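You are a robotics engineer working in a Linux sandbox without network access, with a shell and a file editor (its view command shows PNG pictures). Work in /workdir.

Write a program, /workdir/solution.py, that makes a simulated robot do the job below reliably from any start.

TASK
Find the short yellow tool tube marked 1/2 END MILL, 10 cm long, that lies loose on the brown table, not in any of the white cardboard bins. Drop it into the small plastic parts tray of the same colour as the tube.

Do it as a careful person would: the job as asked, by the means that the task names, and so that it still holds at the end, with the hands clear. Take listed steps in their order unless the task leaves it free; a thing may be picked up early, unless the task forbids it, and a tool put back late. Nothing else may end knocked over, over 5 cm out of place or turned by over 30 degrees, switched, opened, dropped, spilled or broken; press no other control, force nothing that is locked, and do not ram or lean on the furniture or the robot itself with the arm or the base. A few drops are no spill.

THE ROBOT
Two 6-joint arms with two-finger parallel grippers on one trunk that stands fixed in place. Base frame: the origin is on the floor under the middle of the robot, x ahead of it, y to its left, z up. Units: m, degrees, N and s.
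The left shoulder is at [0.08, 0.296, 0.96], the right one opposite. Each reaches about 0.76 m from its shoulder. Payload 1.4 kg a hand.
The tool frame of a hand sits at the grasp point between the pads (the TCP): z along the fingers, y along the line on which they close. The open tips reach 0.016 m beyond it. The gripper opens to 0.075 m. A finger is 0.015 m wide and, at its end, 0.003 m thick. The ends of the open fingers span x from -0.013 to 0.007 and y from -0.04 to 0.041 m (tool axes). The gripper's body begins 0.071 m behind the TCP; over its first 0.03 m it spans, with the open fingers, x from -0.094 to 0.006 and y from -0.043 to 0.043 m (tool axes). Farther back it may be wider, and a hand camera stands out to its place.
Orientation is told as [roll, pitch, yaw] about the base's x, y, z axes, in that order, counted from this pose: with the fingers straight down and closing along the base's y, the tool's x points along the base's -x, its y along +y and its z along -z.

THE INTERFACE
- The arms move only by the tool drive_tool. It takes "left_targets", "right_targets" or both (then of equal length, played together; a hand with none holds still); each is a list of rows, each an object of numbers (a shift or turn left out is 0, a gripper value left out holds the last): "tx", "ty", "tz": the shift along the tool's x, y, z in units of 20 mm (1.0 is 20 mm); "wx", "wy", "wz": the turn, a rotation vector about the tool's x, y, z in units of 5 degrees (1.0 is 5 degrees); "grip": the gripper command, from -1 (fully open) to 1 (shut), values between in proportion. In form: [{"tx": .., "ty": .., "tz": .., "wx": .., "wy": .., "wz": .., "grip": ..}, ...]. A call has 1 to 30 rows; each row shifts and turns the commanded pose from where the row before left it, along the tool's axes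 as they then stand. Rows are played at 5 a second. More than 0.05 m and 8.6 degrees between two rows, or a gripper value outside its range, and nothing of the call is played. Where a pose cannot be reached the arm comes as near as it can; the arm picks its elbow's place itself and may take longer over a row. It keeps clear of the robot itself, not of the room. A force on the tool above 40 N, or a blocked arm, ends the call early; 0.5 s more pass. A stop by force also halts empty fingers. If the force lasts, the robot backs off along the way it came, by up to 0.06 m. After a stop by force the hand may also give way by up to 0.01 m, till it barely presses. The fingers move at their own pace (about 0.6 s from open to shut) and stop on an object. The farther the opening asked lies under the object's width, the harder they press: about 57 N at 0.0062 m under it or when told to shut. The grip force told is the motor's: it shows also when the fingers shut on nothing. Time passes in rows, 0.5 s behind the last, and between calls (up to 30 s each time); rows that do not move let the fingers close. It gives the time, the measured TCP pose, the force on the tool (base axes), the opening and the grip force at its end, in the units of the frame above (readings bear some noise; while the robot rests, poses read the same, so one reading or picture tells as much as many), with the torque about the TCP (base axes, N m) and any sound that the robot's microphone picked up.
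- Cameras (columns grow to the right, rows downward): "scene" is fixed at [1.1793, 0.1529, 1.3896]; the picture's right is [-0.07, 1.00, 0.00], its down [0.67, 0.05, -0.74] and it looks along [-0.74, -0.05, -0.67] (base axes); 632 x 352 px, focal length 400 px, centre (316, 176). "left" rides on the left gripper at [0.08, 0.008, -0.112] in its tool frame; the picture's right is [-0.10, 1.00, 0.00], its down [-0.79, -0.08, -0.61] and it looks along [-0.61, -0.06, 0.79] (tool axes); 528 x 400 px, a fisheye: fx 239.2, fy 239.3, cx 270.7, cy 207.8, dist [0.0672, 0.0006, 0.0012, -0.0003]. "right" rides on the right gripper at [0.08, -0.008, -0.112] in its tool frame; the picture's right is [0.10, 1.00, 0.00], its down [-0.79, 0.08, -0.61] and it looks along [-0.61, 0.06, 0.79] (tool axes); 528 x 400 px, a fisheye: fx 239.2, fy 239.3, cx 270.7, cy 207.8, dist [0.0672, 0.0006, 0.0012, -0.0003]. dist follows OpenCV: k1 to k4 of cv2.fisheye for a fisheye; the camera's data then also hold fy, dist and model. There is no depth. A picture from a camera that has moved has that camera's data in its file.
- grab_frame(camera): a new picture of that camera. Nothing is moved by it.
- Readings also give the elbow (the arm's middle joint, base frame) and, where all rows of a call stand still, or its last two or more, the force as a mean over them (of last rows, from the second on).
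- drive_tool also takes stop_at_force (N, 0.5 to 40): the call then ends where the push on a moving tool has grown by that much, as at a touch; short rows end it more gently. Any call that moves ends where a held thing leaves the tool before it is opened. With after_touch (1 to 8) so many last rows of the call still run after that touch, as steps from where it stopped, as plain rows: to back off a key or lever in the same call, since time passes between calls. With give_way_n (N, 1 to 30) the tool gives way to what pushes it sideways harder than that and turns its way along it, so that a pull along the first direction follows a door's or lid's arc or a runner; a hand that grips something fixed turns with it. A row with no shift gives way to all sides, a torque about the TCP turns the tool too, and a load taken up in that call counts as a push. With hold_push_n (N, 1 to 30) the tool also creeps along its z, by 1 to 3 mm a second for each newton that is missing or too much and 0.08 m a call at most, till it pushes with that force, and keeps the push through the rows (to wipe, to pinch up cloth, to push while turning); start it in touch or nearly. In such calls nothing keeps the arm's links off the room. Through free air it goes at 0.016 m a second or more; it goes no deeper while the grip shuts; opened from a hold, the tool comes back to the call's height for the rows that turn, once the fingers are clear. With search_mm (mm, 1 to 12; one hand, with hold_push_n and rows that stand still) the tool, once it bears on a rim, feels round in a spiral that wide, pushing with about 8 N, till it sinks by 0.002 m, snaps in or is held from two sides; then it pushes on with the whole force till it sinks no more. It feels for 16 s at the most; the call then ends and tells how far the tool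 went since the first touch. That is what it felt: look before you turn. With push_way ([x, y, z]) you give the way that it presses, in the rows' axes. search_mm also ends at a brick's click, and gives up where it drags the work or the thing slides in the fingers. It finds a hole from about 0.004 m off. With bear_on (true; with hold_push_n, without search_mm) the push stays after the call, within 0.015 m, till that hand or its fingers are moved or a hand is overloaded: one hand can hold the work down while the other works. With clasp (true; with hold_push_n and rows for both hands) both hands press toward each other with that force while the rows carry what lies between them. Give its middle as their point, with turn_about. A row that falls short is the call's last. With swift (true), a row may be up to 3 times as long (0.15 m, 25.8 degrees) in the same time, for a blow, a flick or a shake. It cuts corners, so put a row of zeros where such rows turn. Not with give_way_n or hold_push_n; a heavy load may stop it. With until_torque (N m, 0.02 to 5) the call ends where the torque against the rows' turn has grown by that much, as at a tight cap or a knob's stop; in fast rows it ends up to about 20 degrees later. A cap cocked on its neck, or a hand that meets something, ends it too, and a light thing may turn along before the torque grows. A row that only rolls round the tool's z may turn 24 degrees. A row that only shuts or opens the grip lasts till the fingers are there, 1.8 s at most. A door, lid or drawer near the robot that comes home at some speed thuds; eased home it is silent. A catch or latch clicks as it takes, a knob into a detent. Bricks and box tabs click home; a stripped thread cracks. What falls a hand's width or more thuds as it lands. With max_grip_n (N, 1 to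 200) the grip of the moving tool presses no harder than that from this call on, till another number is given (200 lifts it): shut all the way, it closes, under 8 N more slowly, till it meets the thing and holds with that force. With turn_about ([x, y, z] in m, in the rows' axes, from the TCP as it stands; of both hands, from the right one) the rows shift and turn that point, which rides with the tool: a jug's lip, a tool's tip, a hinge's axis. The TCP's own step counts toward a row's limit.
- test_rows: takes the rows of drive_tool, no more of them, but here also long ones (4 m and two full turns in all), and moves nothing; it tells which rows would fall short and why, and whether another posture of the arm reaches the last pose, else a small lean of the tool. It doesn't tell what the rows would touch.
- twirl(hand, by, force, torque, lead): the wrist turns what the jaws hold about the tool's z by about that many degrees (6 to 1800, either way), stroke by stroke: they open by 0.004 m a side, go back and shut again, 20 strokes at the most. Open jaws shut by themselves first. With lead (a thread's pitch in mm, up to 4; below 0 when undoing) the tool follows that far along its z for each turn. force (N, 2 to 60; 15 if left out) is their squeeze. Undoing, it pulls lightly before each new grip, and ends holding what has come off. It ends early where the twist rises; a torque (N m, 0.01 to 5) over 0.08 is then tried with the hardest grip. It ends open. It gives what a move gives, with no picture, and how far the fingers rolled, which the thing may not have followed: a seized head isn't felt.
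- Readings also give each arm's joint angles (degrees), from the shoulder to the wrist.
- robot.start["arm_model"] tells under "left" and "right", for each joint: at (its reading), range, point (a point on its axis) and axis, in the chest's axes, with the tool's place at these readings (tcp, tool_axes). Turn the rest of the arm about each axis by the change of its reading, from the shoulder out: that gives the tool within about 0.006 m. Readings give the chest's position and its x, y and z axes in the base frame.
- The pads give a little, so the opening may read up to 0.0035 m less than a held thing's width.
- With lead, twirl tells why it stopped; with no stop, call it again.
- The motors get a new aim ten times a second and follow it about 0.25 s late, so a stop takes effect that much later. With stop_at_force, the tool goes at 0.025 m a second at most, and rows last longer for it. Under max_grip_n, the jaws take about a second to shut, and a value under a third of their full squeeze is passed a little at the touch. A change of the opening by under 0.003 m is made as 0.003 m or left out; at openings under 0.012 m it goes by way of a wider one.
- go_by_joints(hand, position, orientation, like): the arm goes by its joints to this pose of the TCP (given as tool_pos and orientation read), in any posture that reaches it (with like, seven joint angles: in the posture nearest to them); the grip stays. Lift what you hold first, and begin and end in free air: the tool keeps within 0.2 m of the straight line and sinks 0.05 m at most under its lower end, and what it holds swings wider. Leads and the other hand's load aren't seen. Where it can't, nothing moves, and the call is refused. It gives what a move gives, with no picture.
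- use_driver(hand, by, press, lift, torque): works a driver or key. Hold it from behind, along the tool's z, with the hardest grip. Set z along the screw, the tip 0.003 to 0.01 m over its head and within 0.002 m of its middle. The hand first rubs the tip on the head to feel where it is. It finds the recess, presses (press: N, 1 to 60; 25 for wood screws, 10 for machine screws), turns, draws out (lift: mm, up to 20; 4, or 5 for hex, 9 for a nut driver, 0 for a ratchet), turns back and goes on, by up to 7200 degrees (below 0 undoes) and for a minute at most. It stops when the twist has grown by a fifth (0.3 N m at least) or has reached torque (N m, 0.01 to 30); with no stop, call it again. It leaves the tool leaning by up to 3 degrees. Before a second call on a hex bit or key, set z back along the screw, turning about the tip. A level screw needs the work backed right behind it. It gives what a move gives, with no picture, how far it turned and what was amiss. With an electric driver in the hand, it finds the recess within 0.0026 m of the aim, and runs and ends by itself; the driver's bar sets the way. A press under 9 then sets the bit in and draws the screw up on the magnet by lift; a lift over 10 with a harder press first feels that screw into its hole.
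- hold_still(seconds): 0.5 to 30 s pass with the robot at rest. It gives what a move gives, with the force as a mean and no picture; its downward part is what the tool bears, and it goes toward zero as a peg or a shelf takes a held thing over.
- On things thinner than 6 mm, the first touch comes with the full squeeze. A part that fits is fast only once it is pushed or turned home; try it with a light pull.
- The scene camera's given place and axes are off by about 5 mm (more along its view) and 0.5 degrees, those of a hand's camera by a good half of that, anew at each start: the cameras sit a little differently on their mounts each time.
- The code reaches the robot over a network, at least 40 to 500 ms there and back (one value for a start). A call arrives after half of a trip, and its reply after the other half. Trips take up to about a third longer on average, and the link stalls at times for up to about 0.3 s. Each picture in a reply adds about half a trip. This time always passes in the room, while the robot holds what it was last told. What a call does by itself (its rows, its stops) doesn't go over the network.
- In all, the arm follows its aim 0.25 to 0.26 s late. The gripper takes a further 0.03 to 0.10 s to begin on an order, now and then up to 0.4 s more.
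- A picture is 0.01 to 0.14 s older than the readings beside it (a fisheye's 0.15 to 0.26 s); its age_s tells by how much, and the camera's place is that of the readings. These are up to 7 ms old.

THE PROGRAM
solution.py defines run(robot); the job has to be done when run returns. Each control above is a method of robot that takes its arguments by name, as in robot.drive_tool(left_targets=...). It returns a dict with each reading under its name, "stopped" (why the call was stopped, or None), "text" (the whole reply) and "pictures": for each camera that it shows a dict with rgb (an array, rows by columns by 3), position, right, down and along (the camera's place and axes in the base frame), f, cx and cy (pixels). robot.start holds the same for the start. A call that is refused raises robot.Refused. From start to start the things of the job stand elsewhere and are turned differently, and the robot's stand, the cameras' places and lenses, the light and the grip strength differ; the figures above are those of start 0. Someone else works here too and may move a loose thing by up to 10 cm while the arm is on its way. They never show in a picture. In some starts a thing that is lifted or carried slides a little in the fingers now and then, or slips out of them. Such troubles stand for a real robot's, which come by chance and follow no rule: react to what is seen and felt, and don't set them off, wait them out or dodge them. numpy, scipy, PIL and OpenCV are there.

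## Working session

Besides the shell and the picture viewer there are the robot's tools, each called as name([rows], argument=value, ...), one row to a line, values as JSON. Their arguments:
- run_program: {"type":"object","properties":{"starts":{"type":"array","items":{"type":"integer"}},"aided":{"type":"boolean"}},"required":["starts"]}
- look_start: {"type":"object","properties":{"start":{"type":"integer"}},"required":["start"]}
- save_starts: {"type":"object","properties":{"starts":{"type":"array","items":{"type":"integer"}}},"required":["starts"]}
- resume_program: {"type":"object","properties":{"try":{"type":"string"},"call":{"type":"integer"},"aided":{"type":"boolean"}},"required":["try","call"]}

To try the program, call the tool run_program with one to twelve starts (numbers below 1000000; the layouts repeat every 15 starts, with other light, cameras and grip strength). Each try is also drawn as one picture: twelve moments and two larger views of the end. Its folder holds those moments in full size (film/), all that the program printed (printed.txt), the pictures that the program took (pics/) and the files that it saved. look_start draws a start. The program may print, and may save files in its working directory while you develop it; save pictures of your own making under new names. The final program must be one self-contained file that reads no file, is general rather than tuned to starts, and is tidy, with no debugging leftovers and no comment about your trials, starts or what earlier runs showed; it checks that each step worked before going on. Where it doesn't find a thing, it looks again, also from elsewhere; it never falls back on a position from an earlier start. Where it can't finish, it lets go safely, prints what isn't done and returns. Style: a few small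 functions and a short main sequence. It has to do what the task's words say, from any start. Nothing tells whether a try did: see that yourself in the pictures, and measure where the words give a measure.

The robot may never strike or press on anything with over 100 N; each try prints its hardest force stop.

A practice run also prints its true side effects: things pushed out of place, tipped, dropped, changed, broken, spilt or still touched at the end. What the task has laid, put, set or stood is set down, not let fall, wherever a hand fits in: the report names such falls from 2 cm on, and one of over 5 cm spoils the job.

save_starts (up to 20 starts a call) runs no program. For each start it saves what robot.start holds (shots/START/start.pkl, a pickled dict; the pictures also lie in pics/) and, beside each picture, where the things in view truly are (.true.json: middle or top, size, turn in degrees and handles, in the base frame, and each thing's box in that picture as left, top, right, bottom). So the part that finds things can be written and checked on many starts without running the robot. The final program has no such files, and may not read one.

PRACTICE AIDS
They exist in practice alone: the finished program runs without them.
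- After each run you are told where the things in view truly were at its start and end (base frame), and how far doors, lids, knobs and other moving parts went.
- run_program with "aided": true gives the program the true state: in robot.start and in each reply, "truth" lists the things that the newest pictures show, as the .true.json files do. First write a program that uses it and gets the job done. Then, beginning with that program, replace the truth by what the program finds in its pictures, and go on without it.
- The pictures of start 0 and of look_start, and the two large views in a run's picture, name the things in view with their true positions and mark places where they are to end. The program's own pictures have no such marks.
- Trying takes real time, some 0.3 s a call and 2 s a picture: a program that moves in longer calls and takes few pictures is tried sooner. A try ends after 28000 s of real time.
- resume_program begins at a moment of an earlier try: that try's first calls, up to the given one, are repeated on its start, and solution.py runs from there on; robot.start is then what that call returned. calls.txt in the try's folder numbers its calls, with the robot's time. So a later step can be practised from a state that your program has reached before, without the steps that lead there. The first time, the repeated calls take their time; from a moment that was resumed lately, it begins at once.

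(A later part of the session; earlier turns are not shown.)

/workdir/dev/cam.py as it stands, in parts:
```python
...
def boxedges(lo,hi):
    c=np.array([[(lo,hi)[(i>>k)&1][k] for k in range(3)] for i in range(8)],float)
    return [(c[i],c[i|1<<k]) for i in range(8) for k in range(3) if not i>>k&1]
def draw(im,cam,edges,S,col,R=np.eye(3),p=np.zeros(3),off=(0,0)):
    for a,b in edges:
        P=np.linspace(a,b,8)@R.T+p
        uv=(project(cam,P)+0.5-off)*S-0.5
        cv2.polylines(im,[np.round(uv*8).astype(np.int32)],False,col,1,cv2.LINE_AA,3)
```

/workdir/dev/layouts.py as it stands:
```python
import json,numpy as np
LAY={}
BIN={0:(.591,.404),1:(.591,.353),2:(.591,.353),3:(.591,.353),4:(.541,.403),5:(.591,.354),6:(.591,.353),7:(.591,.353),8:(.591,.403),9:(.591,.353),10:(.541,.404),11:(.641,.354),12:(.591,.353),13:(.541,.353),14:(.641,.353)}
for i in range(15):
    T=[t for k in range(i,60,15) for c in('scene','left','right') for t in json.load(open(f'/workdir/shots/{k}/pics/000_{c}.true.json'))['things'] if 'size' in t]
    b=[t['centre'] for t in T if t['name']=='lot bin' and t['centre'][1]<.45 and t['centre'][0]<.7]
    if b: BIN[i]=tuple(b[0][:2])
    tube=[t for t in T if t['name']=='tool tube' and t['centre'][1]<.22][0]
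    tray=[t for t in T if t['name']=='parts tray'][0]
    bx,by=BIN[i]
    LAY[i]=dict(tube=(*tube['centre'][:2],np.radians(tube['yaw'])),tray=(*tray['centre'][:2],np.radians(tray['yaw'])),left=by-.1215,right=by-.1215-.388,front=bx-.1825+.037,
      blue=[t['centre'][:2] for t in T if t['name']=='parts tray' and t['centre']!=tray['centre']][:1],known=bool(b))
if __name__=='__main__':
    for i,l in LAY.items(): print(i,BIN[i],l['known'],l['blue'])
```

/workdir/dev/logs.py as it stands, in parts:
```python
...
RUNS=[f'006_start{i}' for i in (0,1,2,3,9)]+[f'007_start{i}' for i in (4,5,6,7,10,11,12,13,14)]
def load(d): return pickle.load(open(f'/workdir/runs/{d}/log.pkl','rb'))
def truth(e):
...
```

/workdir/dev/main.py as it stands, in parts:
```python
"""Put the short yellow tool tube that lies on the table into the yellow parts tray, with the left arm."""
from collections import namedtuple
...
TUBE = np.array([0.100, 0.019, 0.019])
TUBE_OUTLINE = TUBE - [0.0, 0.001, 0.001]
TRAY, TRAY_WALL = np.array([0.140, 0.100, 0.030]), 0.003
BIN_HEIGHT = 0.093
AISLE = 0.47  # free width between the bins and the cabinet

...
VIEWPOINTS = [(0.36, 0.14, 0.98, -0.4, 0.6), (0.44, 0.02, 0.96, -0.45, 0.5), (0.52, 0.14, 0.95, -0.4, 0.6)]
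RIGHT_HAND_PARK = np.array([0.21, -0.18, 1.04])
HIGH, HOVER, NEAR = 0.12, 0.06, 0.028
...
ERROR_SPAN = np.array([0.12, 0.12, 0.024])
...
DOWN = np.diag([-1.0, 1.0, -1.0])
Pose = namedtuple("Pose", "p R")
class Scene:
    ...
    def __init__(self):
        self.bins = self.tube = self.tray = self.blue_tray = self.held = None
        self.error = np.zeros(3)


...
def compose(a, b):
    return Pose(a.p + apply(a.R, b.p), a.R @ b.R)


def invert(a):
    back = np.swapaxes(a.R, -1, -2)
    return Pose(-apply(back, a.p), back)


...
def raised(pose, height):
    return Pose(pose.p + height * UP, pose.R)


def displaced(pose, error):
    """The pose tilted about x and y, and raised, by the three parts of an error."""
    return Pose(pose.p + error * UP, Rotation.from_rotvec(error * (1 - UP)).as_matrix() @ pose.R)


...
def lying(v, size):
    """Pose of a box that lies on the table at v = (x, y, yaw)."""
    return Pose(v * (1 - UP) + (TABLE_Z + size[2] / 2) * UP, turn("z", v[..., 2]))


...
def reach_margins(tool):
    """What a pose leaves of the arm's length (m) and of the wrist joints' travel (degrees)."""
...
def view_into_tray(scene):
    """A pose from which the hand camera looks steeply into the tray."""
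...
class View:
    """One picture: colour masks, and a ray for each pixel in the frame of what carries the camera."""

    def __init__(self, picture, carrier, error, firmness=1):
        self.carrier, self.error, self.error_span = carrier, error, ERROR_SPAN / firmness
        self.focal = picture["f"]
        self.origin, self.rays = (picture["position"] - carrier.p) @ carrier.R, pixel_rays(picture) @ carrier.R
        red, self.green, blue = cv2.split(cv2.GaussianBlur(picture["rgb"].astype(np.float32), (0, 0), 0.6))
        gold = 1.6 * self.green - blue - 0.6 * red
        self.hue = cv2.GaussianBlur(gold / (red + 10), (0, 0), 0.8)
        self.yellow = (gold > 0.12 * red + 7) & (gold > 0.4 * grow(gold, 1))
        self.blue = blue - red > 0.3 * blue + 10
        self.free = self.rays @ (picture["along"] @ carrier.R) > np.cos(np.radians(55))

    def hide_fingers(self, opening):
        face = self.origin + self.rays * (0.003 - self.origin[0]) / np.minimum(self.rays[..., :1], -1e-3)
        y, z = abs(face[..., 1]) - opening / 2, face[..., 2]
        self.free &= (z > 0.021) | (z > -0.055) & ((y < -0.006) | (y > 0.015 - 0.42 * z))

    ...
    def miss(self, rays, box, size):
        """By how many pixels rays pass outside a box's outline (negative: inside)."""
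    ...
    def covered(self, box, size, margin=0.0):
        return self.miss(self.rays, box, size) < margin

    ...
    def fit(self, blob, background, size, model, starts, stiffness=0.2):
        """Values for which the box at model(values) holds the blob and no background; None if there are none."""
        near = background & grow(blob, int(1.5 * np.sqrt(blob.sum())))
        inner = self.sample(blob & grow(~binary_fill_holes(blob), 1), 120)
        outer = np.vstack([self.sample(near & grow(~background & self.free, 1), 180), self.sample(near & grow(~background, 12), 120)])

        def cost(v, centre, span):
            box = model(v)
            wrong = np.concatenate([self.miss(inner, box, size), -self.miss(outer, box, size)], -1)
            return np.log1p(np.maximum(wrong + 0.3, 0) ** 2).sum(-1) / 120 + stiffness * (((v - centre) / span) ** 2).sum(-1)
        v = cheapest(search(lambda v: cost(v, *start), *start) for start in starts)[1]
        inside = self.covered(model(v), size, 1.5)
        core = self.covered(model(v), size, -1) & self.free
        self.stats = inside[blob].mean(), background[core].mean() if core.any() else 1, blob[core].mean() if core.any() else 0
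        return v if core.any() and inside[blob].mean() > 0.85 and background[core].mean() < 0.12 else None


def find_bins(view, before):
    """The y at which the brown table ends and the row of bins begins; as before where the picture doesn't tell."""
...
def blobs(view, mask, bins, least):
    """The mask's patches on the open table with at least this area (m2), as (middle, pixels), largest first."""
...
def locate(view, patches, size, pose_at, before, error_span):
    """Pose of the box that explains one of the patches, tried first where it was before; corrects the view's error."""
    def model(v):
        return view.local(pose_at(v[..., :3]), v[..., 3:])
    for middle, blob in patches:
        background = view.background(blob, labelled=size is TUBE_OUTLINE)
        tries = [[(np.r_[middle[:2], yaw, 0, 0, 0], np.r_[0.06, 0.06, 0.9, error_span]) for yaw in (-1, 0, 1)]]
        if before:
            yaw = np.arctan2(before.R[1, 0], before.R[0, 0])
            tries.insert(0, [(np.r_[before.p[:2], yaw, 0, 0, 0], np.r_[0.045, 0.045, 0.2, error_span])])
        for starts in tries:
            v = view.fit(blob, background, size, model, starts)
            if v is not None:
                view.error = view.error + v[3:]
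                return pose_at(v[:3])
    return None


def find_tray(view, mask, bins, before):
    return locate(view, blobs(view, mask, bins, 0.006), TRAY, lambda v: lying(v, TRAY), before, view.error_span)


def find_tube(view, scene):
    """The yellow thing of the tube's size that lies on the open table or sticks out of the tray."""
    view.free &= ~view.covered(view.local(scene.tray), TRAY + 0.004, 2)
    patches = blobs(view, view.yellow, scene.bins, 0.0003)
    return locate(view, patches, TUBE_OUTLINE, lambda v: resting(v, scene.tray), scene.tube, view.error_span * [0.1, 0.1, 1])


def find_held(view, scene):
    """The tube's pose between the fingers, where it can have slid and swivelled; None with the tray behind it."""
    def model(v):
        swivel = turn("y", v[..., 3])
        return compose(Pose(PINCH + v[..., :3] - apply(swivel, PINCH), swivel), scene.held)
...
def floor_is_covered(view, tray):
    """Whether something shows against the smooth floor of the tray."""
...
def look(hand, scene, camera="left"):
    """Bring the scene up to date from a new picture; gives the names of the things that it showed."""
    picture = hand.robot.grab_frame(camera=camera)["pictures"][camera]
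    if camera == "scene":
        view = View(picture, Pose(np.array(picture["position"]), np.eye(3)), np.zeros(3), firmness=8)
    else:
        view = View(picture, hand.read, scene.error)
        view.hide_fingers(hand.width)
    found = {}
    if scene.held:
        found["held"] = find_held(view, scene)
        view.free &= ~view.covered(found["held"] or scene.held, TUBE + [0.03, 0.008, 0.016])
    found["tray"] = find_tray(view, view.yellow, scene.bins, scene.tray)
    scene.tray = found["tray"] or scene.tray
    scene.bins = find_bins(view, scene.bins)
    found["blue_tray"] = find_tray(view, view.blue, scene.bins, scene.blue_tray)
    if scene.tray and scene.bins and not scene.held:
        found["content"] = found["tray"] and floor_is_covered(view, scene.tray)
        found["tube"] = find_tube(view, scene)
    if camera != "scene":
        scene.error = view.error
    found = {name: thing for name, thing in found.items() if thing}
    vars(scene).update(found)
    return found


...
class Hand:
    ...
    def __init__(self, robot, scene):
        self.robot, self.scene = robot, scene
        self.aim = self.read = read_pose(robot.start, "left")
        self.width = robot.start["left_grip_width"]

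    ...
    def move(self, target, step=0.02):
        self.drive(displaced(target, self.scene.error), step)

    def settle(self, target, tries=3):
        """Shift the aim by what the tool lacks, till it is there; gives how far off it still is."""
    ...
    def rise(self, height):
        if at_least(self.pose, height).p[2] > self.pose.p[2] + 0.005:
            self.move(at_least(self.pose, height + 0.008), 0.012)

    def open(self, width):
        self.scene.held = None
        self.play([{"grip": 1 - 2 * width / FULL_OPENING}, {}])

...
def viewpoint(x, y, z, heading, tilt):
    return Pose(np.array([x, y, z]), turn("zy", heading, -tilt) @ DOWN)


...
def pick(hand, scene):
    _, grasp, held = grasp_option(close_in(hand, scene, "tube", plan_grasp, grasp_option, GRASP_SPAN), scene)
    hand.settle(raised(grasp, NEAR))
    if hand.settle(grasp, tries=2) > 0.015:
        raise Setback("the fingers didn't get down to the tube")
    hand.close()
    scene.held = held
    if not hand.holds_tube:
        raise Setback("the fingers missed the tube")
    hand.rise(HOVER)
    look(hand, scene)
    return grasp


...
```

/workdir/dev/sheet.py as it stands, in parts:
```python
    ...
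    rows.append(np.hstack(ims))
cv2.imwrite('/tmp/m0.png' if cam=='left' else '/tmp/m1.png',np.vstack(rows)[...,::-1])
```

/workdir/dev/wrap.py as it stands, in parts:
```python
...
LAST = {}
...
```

```bash
cd /workdir && cat > dev/show.py <<'E'
import sys,pickle,glob;sys.path.insert(0,'/workdir/dev')
from main import *
import cam
from layouts import LAY
np.set_printoptions(precision=0,suppress=True,linewidth=220)
def tr(e):
    T=e['truth'] or []
    tube=[t for t in T if t['name']=='tool tube' and t['centre'][1]<.25 and t['size'][0]==.1][:1]
    trays=sorted([t for t in T if t['name']=='parts tray'],key=lambda t:t['centre'][0])
    return (tube or [None])[0],trays
def err(Q,t):
    if Q is None or t is None: return '-'
    Q=Pose(*Q);return '(%d %d %d|%d)'%(*np.round((Q.p-t['centre'])*1000),round((np.degrees(np.arctan2(Q.R[1,0],Q.R[0,0]))-t['yaw']+90)%180-90))
def table(d,drives=False):
    L=pickle.load(open(f'/workdir/runs/{d}/log.pkl','rb'));wall=LAY[int(d.split('start')[1])%15]['left'];k=0
    for e in L:
        if e['kind']=='drive':
            r=e['reading']
            if drives: print('     drive',e['n'],r['clock'],np.array(r['left_tool_pos'])*1000,np.array(r['left_orientation']),'F',np.array(r['left_force']),r['left_grip_width'],r['stopped'] or '')
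            continue
        a=e['after'];tube,trays=tr(e);f=e['found']
        tray=min(trays,key=lambda t:np.linalg.norm(a['tray'][0]-t['centre'])) if trays and a['tray'] else None
        s='%2d %-6s %-5s z%3d w%2d err%s wall %s'%(k,e['by'][:6],e['camera'],(e['read'][0][2]-.74)*1000,e['width']*1000,np.r_[np.degrees(a['error'][:2]),a['error'][2]*1000],a['bins'] and round((a['bins']-wall)*1000));k+=1
        if 'tray' in f: s+=' tray'+err(a['tray'],tray)
        if 'tube' in f: s+=' tube'+err(a['tube'],tube)
        if a['held']:
            t=displaced(Pose(*e['read']),-a['error']);h=compose(t,Pose(*a['held']))
            s+=(' HELD' if 'held' in f else ' held')+err(h,tube)+'tilt %d/%s'%(abs(np.degrees(np.arcsin(h.R[2,0]))),tube and tube['tilt'])
        s+=' blue'*('blue_tray' in f)+' CONTENT'*('content' in f)
        if e['texture'] is not None and e['by'].startswith('tube'): s+=' tex%s'%(e['texture']*1000)
        print(s)
def sheet(d,idx=None,out='/tmp/m0.png',cols=4,S=.75):
    L=[e for e in pickle.load(open(f'/workdir/runs/{d}/log.pkl','rb')) if e['kind']=='look'];ims=[]
    for k,e in enumerate(L):
        if idx and k not in idx: continue
        a=e['after'];pic=e['picture'];im=np.ascontiguousarray((255*(pic['rgb']/255)**.8).astype(np.uint8));read=Pose(*e['read'])
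        M=compose(read,invert(displaced(read,-a['error']))) if e['camera']!='scene' else Pose(np.zeros(3),np.eye(3))
        for n,size in('tube',TUBE),('tray',TRAY),('blue_tray',TRAY),('held',TUBE):
            if a[n] and not(n=='tube' and a['held']) and not (n=='held' and e['camera']=='scene'):
                b=compose(read if n=='held' else M,Pose(*a[n]))
                cam.draw(im,pic,cam.boxedges(-size/2,size/2),1,(0,255,255) if n in e['found'] else (255,0,0),b.R,b.p)
        if a['bins']: cam.draw(im,pic,[(np.array([.5,a['bins'],z]),np.array([.7,a['bins'],z])) for z in(.74,.833)],1,(0,255,0),M.R,M.p)
        im=cv2.resize(im,(528,294),interpolation=cv2.INTER_AREA) if e['camera']=='scene' else im[:294]
        ims.append(cv2.putText(im.copy(),str(k),(5,25),0,.9,(255,255,255),2))
    while len(ims)%cols: ims.append(0*ims[0])
    cv2.imwrite(out,cv2.resize(np.vstack([np.hstack(ims[i:i+cols]) for i in range(0,len(ims),cols)]),None,fx=S,fy=S,interpolation=cv2.INTER_AREA)[...,::-1])
if __name__=='__main__':
    args=sys.argv[1:]
    if args[0]=='s': idx=list(map(int,args[2:]));sheet(args[1],idx,cols=3 if 0<len(idx)<=6 else 4,S=1 if 0<len(idx)<=6 else .75)
    else:
        for p in args[1:]:
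            for d in sorted(glob.glob(f'/workdir/runs/{p}')): print('==',d.split('/')[-1]);table(d.split('/')[-1],args[0]=='d')
E
python dev/show.py d 008_start15; python dev/show.py t 008_start16; python dev/show.py s 008_start15
```

```text
== 008_start15
     drive 0 1.8 [370. 265. 961.] [ 0. -0. -0.] F [ 0. -0. -0.] 0.075 
     drive 10 4.6 [360. 142. 980.] [ -0. -34. -22.] F [ 3. -1.  0.] 0.075 
 0 tube_i left  z239 w75 err[-3. -2. -3.] wall -4 tray(-4 -6 0|-1) tube(2 -6 0|0) tex[15. 28. 33. 47.]
     drive 2 7.4 [360. 142. 980.] [ -0. -34. -22.] F [ 2. -2.  2.] 0.044 
     drive 10 10.1 [471. 194. 872.] [ -3. -40. -15.] F [-4. -0.  0.] 0.044 
 1 close_ left  z131 w44 err[-1. -2.  3.] wall 0 tray(-5 -1 0|-2) tube(2 -5 0|1) blue
     drive 9 13.7 [491. 191. 821.] [ -2. -41. -16.] F [-2. -0.  2.] 0.044 
     drive 2 14.8 [488. 192. 816.] [ -2. -40. -16.] F [-4.  2.  1.] 0.044 
 2 close_ left  z 75 w44 err[-1. -0.  9.] wall 0 tray(-6 -5 0|-2) tube(-2 -4 0|0) blue
     drive 5 17.5 [491. 192. 790.] [ -2. -38. -16.] F [-4.  0.  1.] 0.044 
 3 close_ left  z 50 w44 err[-1.  1.  9.] wall 0 tray(-9 -4 0|-1) tube(-3 -4 0|0) blue
     drive 2 19.6 [493. 190. 793.] [ -2. -37. -16.] F [-3. -0.  1.] 0.044 
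     drive 5 21.3 [492. 191. 766.] [ -2. -36. -16.] F [-2. -0.  1.] 0.044 
     drive 3 24.1 [491. 191. 764.] [ -2. -36. -17.] F [-1. -1.  2.] 0.0185 
     drive 8 26.4 [486. 192. 823.] [ -2. -34. -16.] F [-0.  1. -4.] 0.0185 
 4 pick   left  z 82 w18 err[-1.  1.  9.] wall 0 held(-1 -2 1|-1)tilt 2/2
     drive 15 30.8 [723.  75. 850.] [ 31. -54. -59.] F [-10.   4.  -0.] 0.0185 
 5 close_ left  z109 w18 err[-3.  2. 18.] wall 0 tray(-1 -4 0|-1) held(-5 -2 -4|-1)tilt 19/28 blue
     drive 5 33.3 [745.  69. 830.] [ 32. -54. -59.] F [-9.  4.  1.] 0.0185 
 6 close_ left  z 90 w18 err[-2.  4. 32.] wall 0 tray(7 -4 0|-1) held(3 -1 -10|-2)tilt 22/28 blue
     drive 4 35.6 [746.  67. 830.] [ 35. -54. -61.] F [-1.  1. -2.] 0.0185 
     drive 4 37.2 [749.  68. 842.] [ 38. -55. -64.] F [-2.  0. -3.] 0.0185 
     drive 2 38.6 [754.  68. 863.] [ 40. -56. -66.] F [-12.   6.   1.] 0.0185 
     drive 7 40.8 [751.  68. 822.] [ 39. -55. -65.] F [-9.  2.  2.] 0.0185 
     drive 2 42.1 [751.  68. 823.] [ 39. -55. -65.] F [-5.  1. -0.] 0.0356 
     drive 2 43.3 [751.  68. 823.] [ 39. -55. -65.] F [-5.  2.  0.] 0.0356 
     drive 9 45.8 [746.  70. 904.] [ 39. -55. -64.] F [ 4. -2. -0.] 0.0356 
     drive 15 49.6 [ 365.  140. 1014.] [ -4. -32. -21.] F [ 3. -1.  2.] 0.0356 
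 7 tube_i left  z274 w35 err[-2.  4. 35.] wall -10 tray(2 -4 0|1) blue tex[ 24. 113. 387. 470.]
 8 tube_i scene z274 w35 err[-2.  4. 35.] wall -2 tray(-15 -1 0|1) CONTENT tex[ 15.  70. 189. 264.]
     drive 17 55.3 [649.  91. 908.] [ -4. -42. -16.] F [ 9. -3.  0.] 0.0356 
 9 tube_i left  z168 w35 err[-2. -0. 14.] wall -2 tray(-1 0 0|0) blue CONTENT tex[ 18.  65. 118. 137.]
== 008_start16
 0 tube_i left  z237 w75 err[-1.  1.  1.] wall 9 tray(3 10 0|4) tube(-3 7 0|3) blue tex[16. 39. 69. 87.]
 1 close_ left  z143 w44 err[-3.  0. 14.] wall 3 tray(20 2 0|4) tube(0 4 0|4) CONTENT
 2 close_ left  z 90 w44 err[-3.  1.  8.] wall 1 tray(18 2 0|3) tube(13 4 0|4)
 3 close_ left  z138 w44 err[-2. -0.  9.] wall -1 tray(15 2 0|4) tube(-1 -2 0|4) CONTENT
 4 close_ left  z140 w44 err[-1. -0. 19.] wall 1 tray(15 4 0|5) tube(-1 1 0|3) CONTENT
 5 close_ left  z 98 w44 err[-0.  0. 17.] wall -1 tray(15 5 0|5) tube(-11 1 0|4) CONTENT
 6 close_ left  z 64 w44 err[-1.  0. 10.] wall -1 tray(15 6 0|5) tube(-6 1 0|4) CONTENT
 7 pick   left  z 81 w18 err[-1.  0.  5.] wall 3 tray(18 6 0|5) HELD(3 2 -1|4)tilt 3/2
 8 close_ left  z107 w18 err[-3.  1.  3.] wall 3 tray(2 2 0|4) held(3 6 2|3)tilt 8/27 blue
 9 close_ left  z 72 w18 err[-4.  1.  4.] wall 3 tray(2 3 0|4) held(2 5 1|4)tilt 10/27 blue
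10 tube_i left  z245 w35 err[-4.  2.  4.] wall 13 tray(2 18 0|4) blue CONTENT tex[ 61. 138. 159. 197.]
11 tube_i scene z245 w35 err[-4.  2.  4.] wall 5 tray(-10 -1 0|0) CONTENT tex[ 37. 168. 274. 339.]
12 tube_i left  z150 w35 err[-3.  2.  7.] wall 5 tray(2 3 0|3) blue CONTENT tex[ 23. 104. 147. 169.]
```

View /tmp/m0.png

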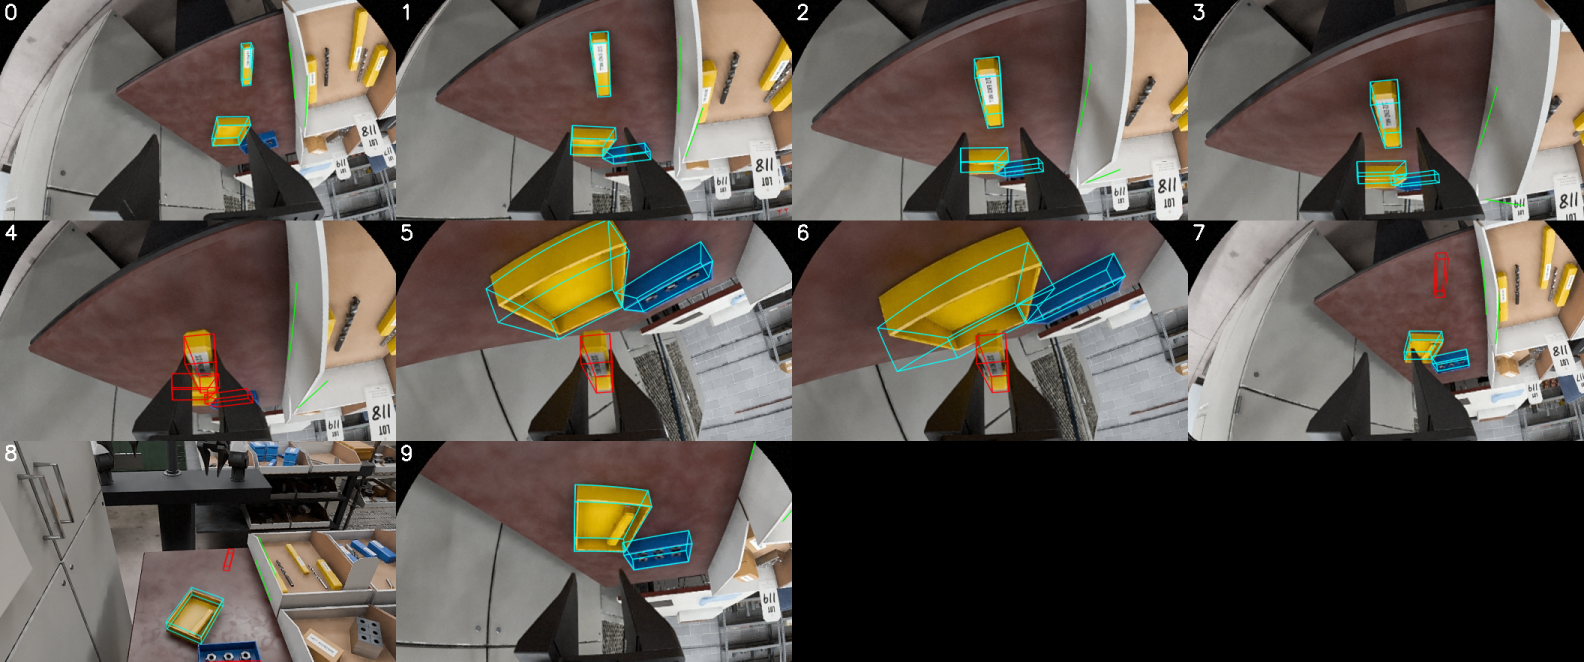

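```bash
cd /workdir && python dev/show.py s 008_start16 0 1 2 3 4 5 6 7 8 9 10 12
```

```text
(no output)
```

View /tmp/m0.png

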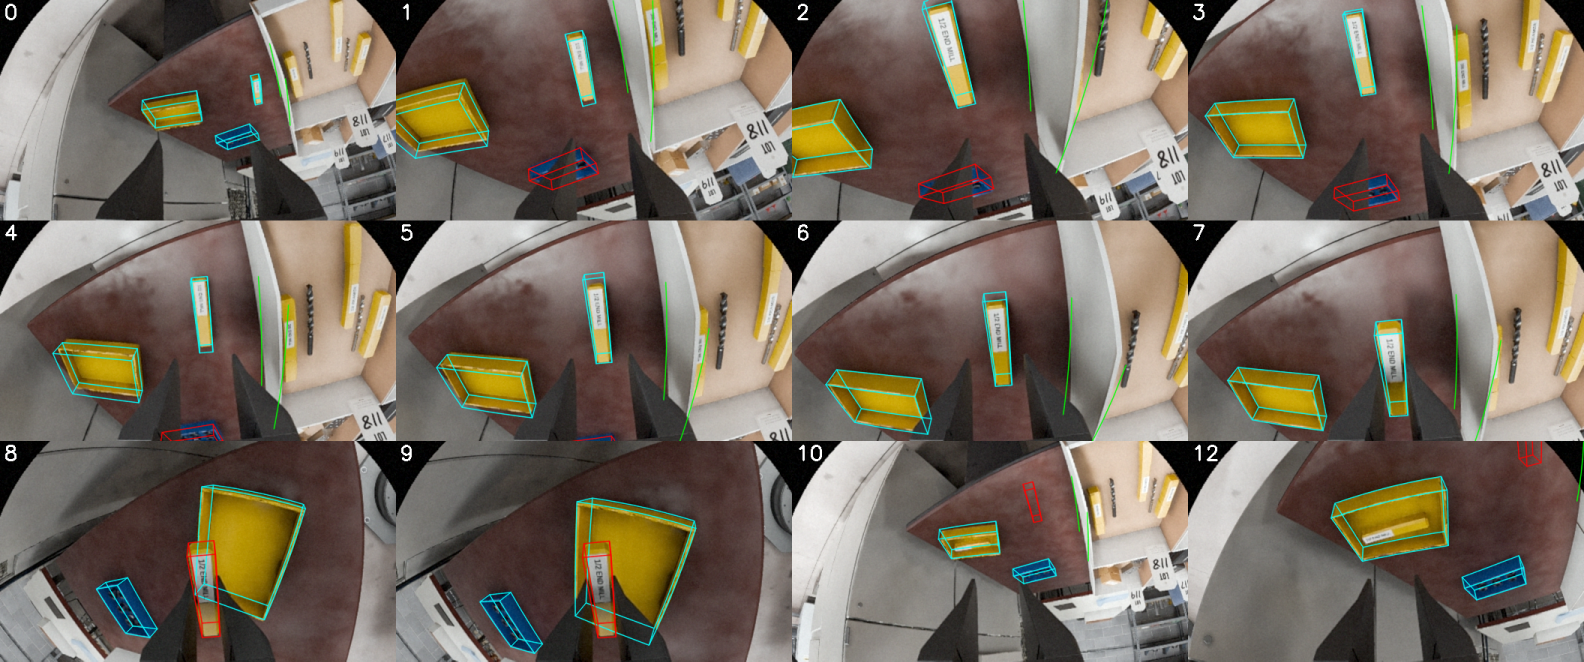

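```bash
cd /workdir && python - <<'E'
s=open('dev/main.py').read()
s=s.replace("TUBE_OUTLINE = TUBE - [0.0, 0.001, 0.001]\n","")
s=s.replace("labelled=size is TUBE_OUTLINE","labelled=size is TUBE").replace("TUBE_OUTLINE","TUBE")
s=s.replace("BIN_HEIGHT = 0.093\n","SLACK = np.array([0.001, 0.003, 0.003])  # by how much steps and chamfers make an outline smaller than its box\nBIN_HEIGHT = 0.093\n")
s=s.replace("-self.miss(outer, box, size)]","-self.miss(outer, box, size - SLACK)]")
s=s.replace("core = self.covered(model(v), size, -1)","core = self.covered(model(v), size - SLACK)")
s=s.replace("""def find_tray(view, mask, bins, before):
    return locate(view, blobs(view, mask, bins, 0.006), TRAY, lambda v: lying(v, TRAY), before, view.error_span)
""","""def find_tray(view, mask, bins, before, error_span):
    return locate(view, blobs(view, mask, bins, 0.006), TRAY, lambda v: lying(v, TRAY), before, error_span)
""")
s=s.replace("def find_tube(view, scene):","def find_tube(view, scene, error_span):").replace("scene.tube, view.error_span * [0.1, 0.1, 1])","scene.tube, error_span)")
s=s.replace("def __init__(self, picture, carrier, error, firmness=1):\n        self.carrier, self.error, self.error_span = carrier, error, ERROR_SPAN / firmness\n        self.focal = picture[\"f\"]","def __init__(self, picture, carrier, error):\n        self.carrier, self.error, self.focal = carrier, error, picture[\"f\"]")
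a=s.index("    if camera == \"scene\":\n        view = View");b=s.index("    if camera != \"scene\":")
s=s[:a]+'''    if camera == "scene":
        view, span = View(picture, Pose(picture["position"], np.eye(3)), np.zeros(3)), ERROR_SPAN / 5
    else:
        view, span = View(picture, hand.read, scene.error), ERROR_SPAN
        view.hide_fingers(hand.width)
    found = {}
    if scene.held:
        found["held"] = find_held(view, scene)
        view.free &= ~view.covered(found["held"] or scene.held, TUBE + [0.03, 0.008, 0.016])
    found["tray"] = find_tray(view, view.yellow, scene.bins, scene.tray, span)
    scene.tray = found["tray"] or scene.tray
    scene.bins = find_bins(view, scene.bins)
    found["blue_tray"] = find_tray(view, view.blue, scene.bins, scene.blue_tray, span / 50)
    if scene.tray and scene.bins and not scene.held:
        found["content"] = found["tray"] and floor_is_covered(view, scene.tray)
        found["tube"] = find_tube(view, scene, span * [0.05, 0.05, 0.25 if found["tray"] else 0.6])
'''+s[b:]
s=s.replace("RIGHT_HAND_PARK = np.array([0.21, -0.18, 1.04])","RIGHT_HAND_PARK = np.array([0.21, -0.18, 1.0])")
s=s.replace("if hand.settle(grasp, tries=2) > 0.015:","if hand.settle(raised(grasp, -0.002), tries=2) > 0.015:")
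open('dev/main.py','w').write(s)
w=open('dev/wrap.py').read()
w+='''
_pick = pick
def pick(hand, scene):
    if not LAST.get('peeked'):
        LAST['peeked'] = 1
        tube_i_peek(hand, scene)
    return _pick(hand, scene)
def tube_i_peek(hand, scene):
    hand.move(view_into_tray(scene)); look(hand, scene); hand.rise(HIGH); hand.move(viewpoint(*VIEWPOINTS[0]), 0.03); look(hand, scene)
'''
open('dev/wrap_peek.py','w').write(w)
import sys;sys.path.insert(0,'dev')
from main import *
for z in(1.04,1.02,1.0,.98): print(z,reach_margins(Pose(np.array([.21,.18,z]),DOWN)))
E
cat dev/main.py dev/wrap_peek.py > solution.py
```

```text
1.04 (np.float64(0.13422679447816888), np.float64(-1.7507155534132153))
1.02 (np.float64(0.15083507319855805), np.float64(2.749365417063899))
1.0 (np.float64(0.16708751134251437), np.float64(7.239941602650802))
0.98 (np.float64(0.18293204513991596), np.float64(11.758400698513967))
```

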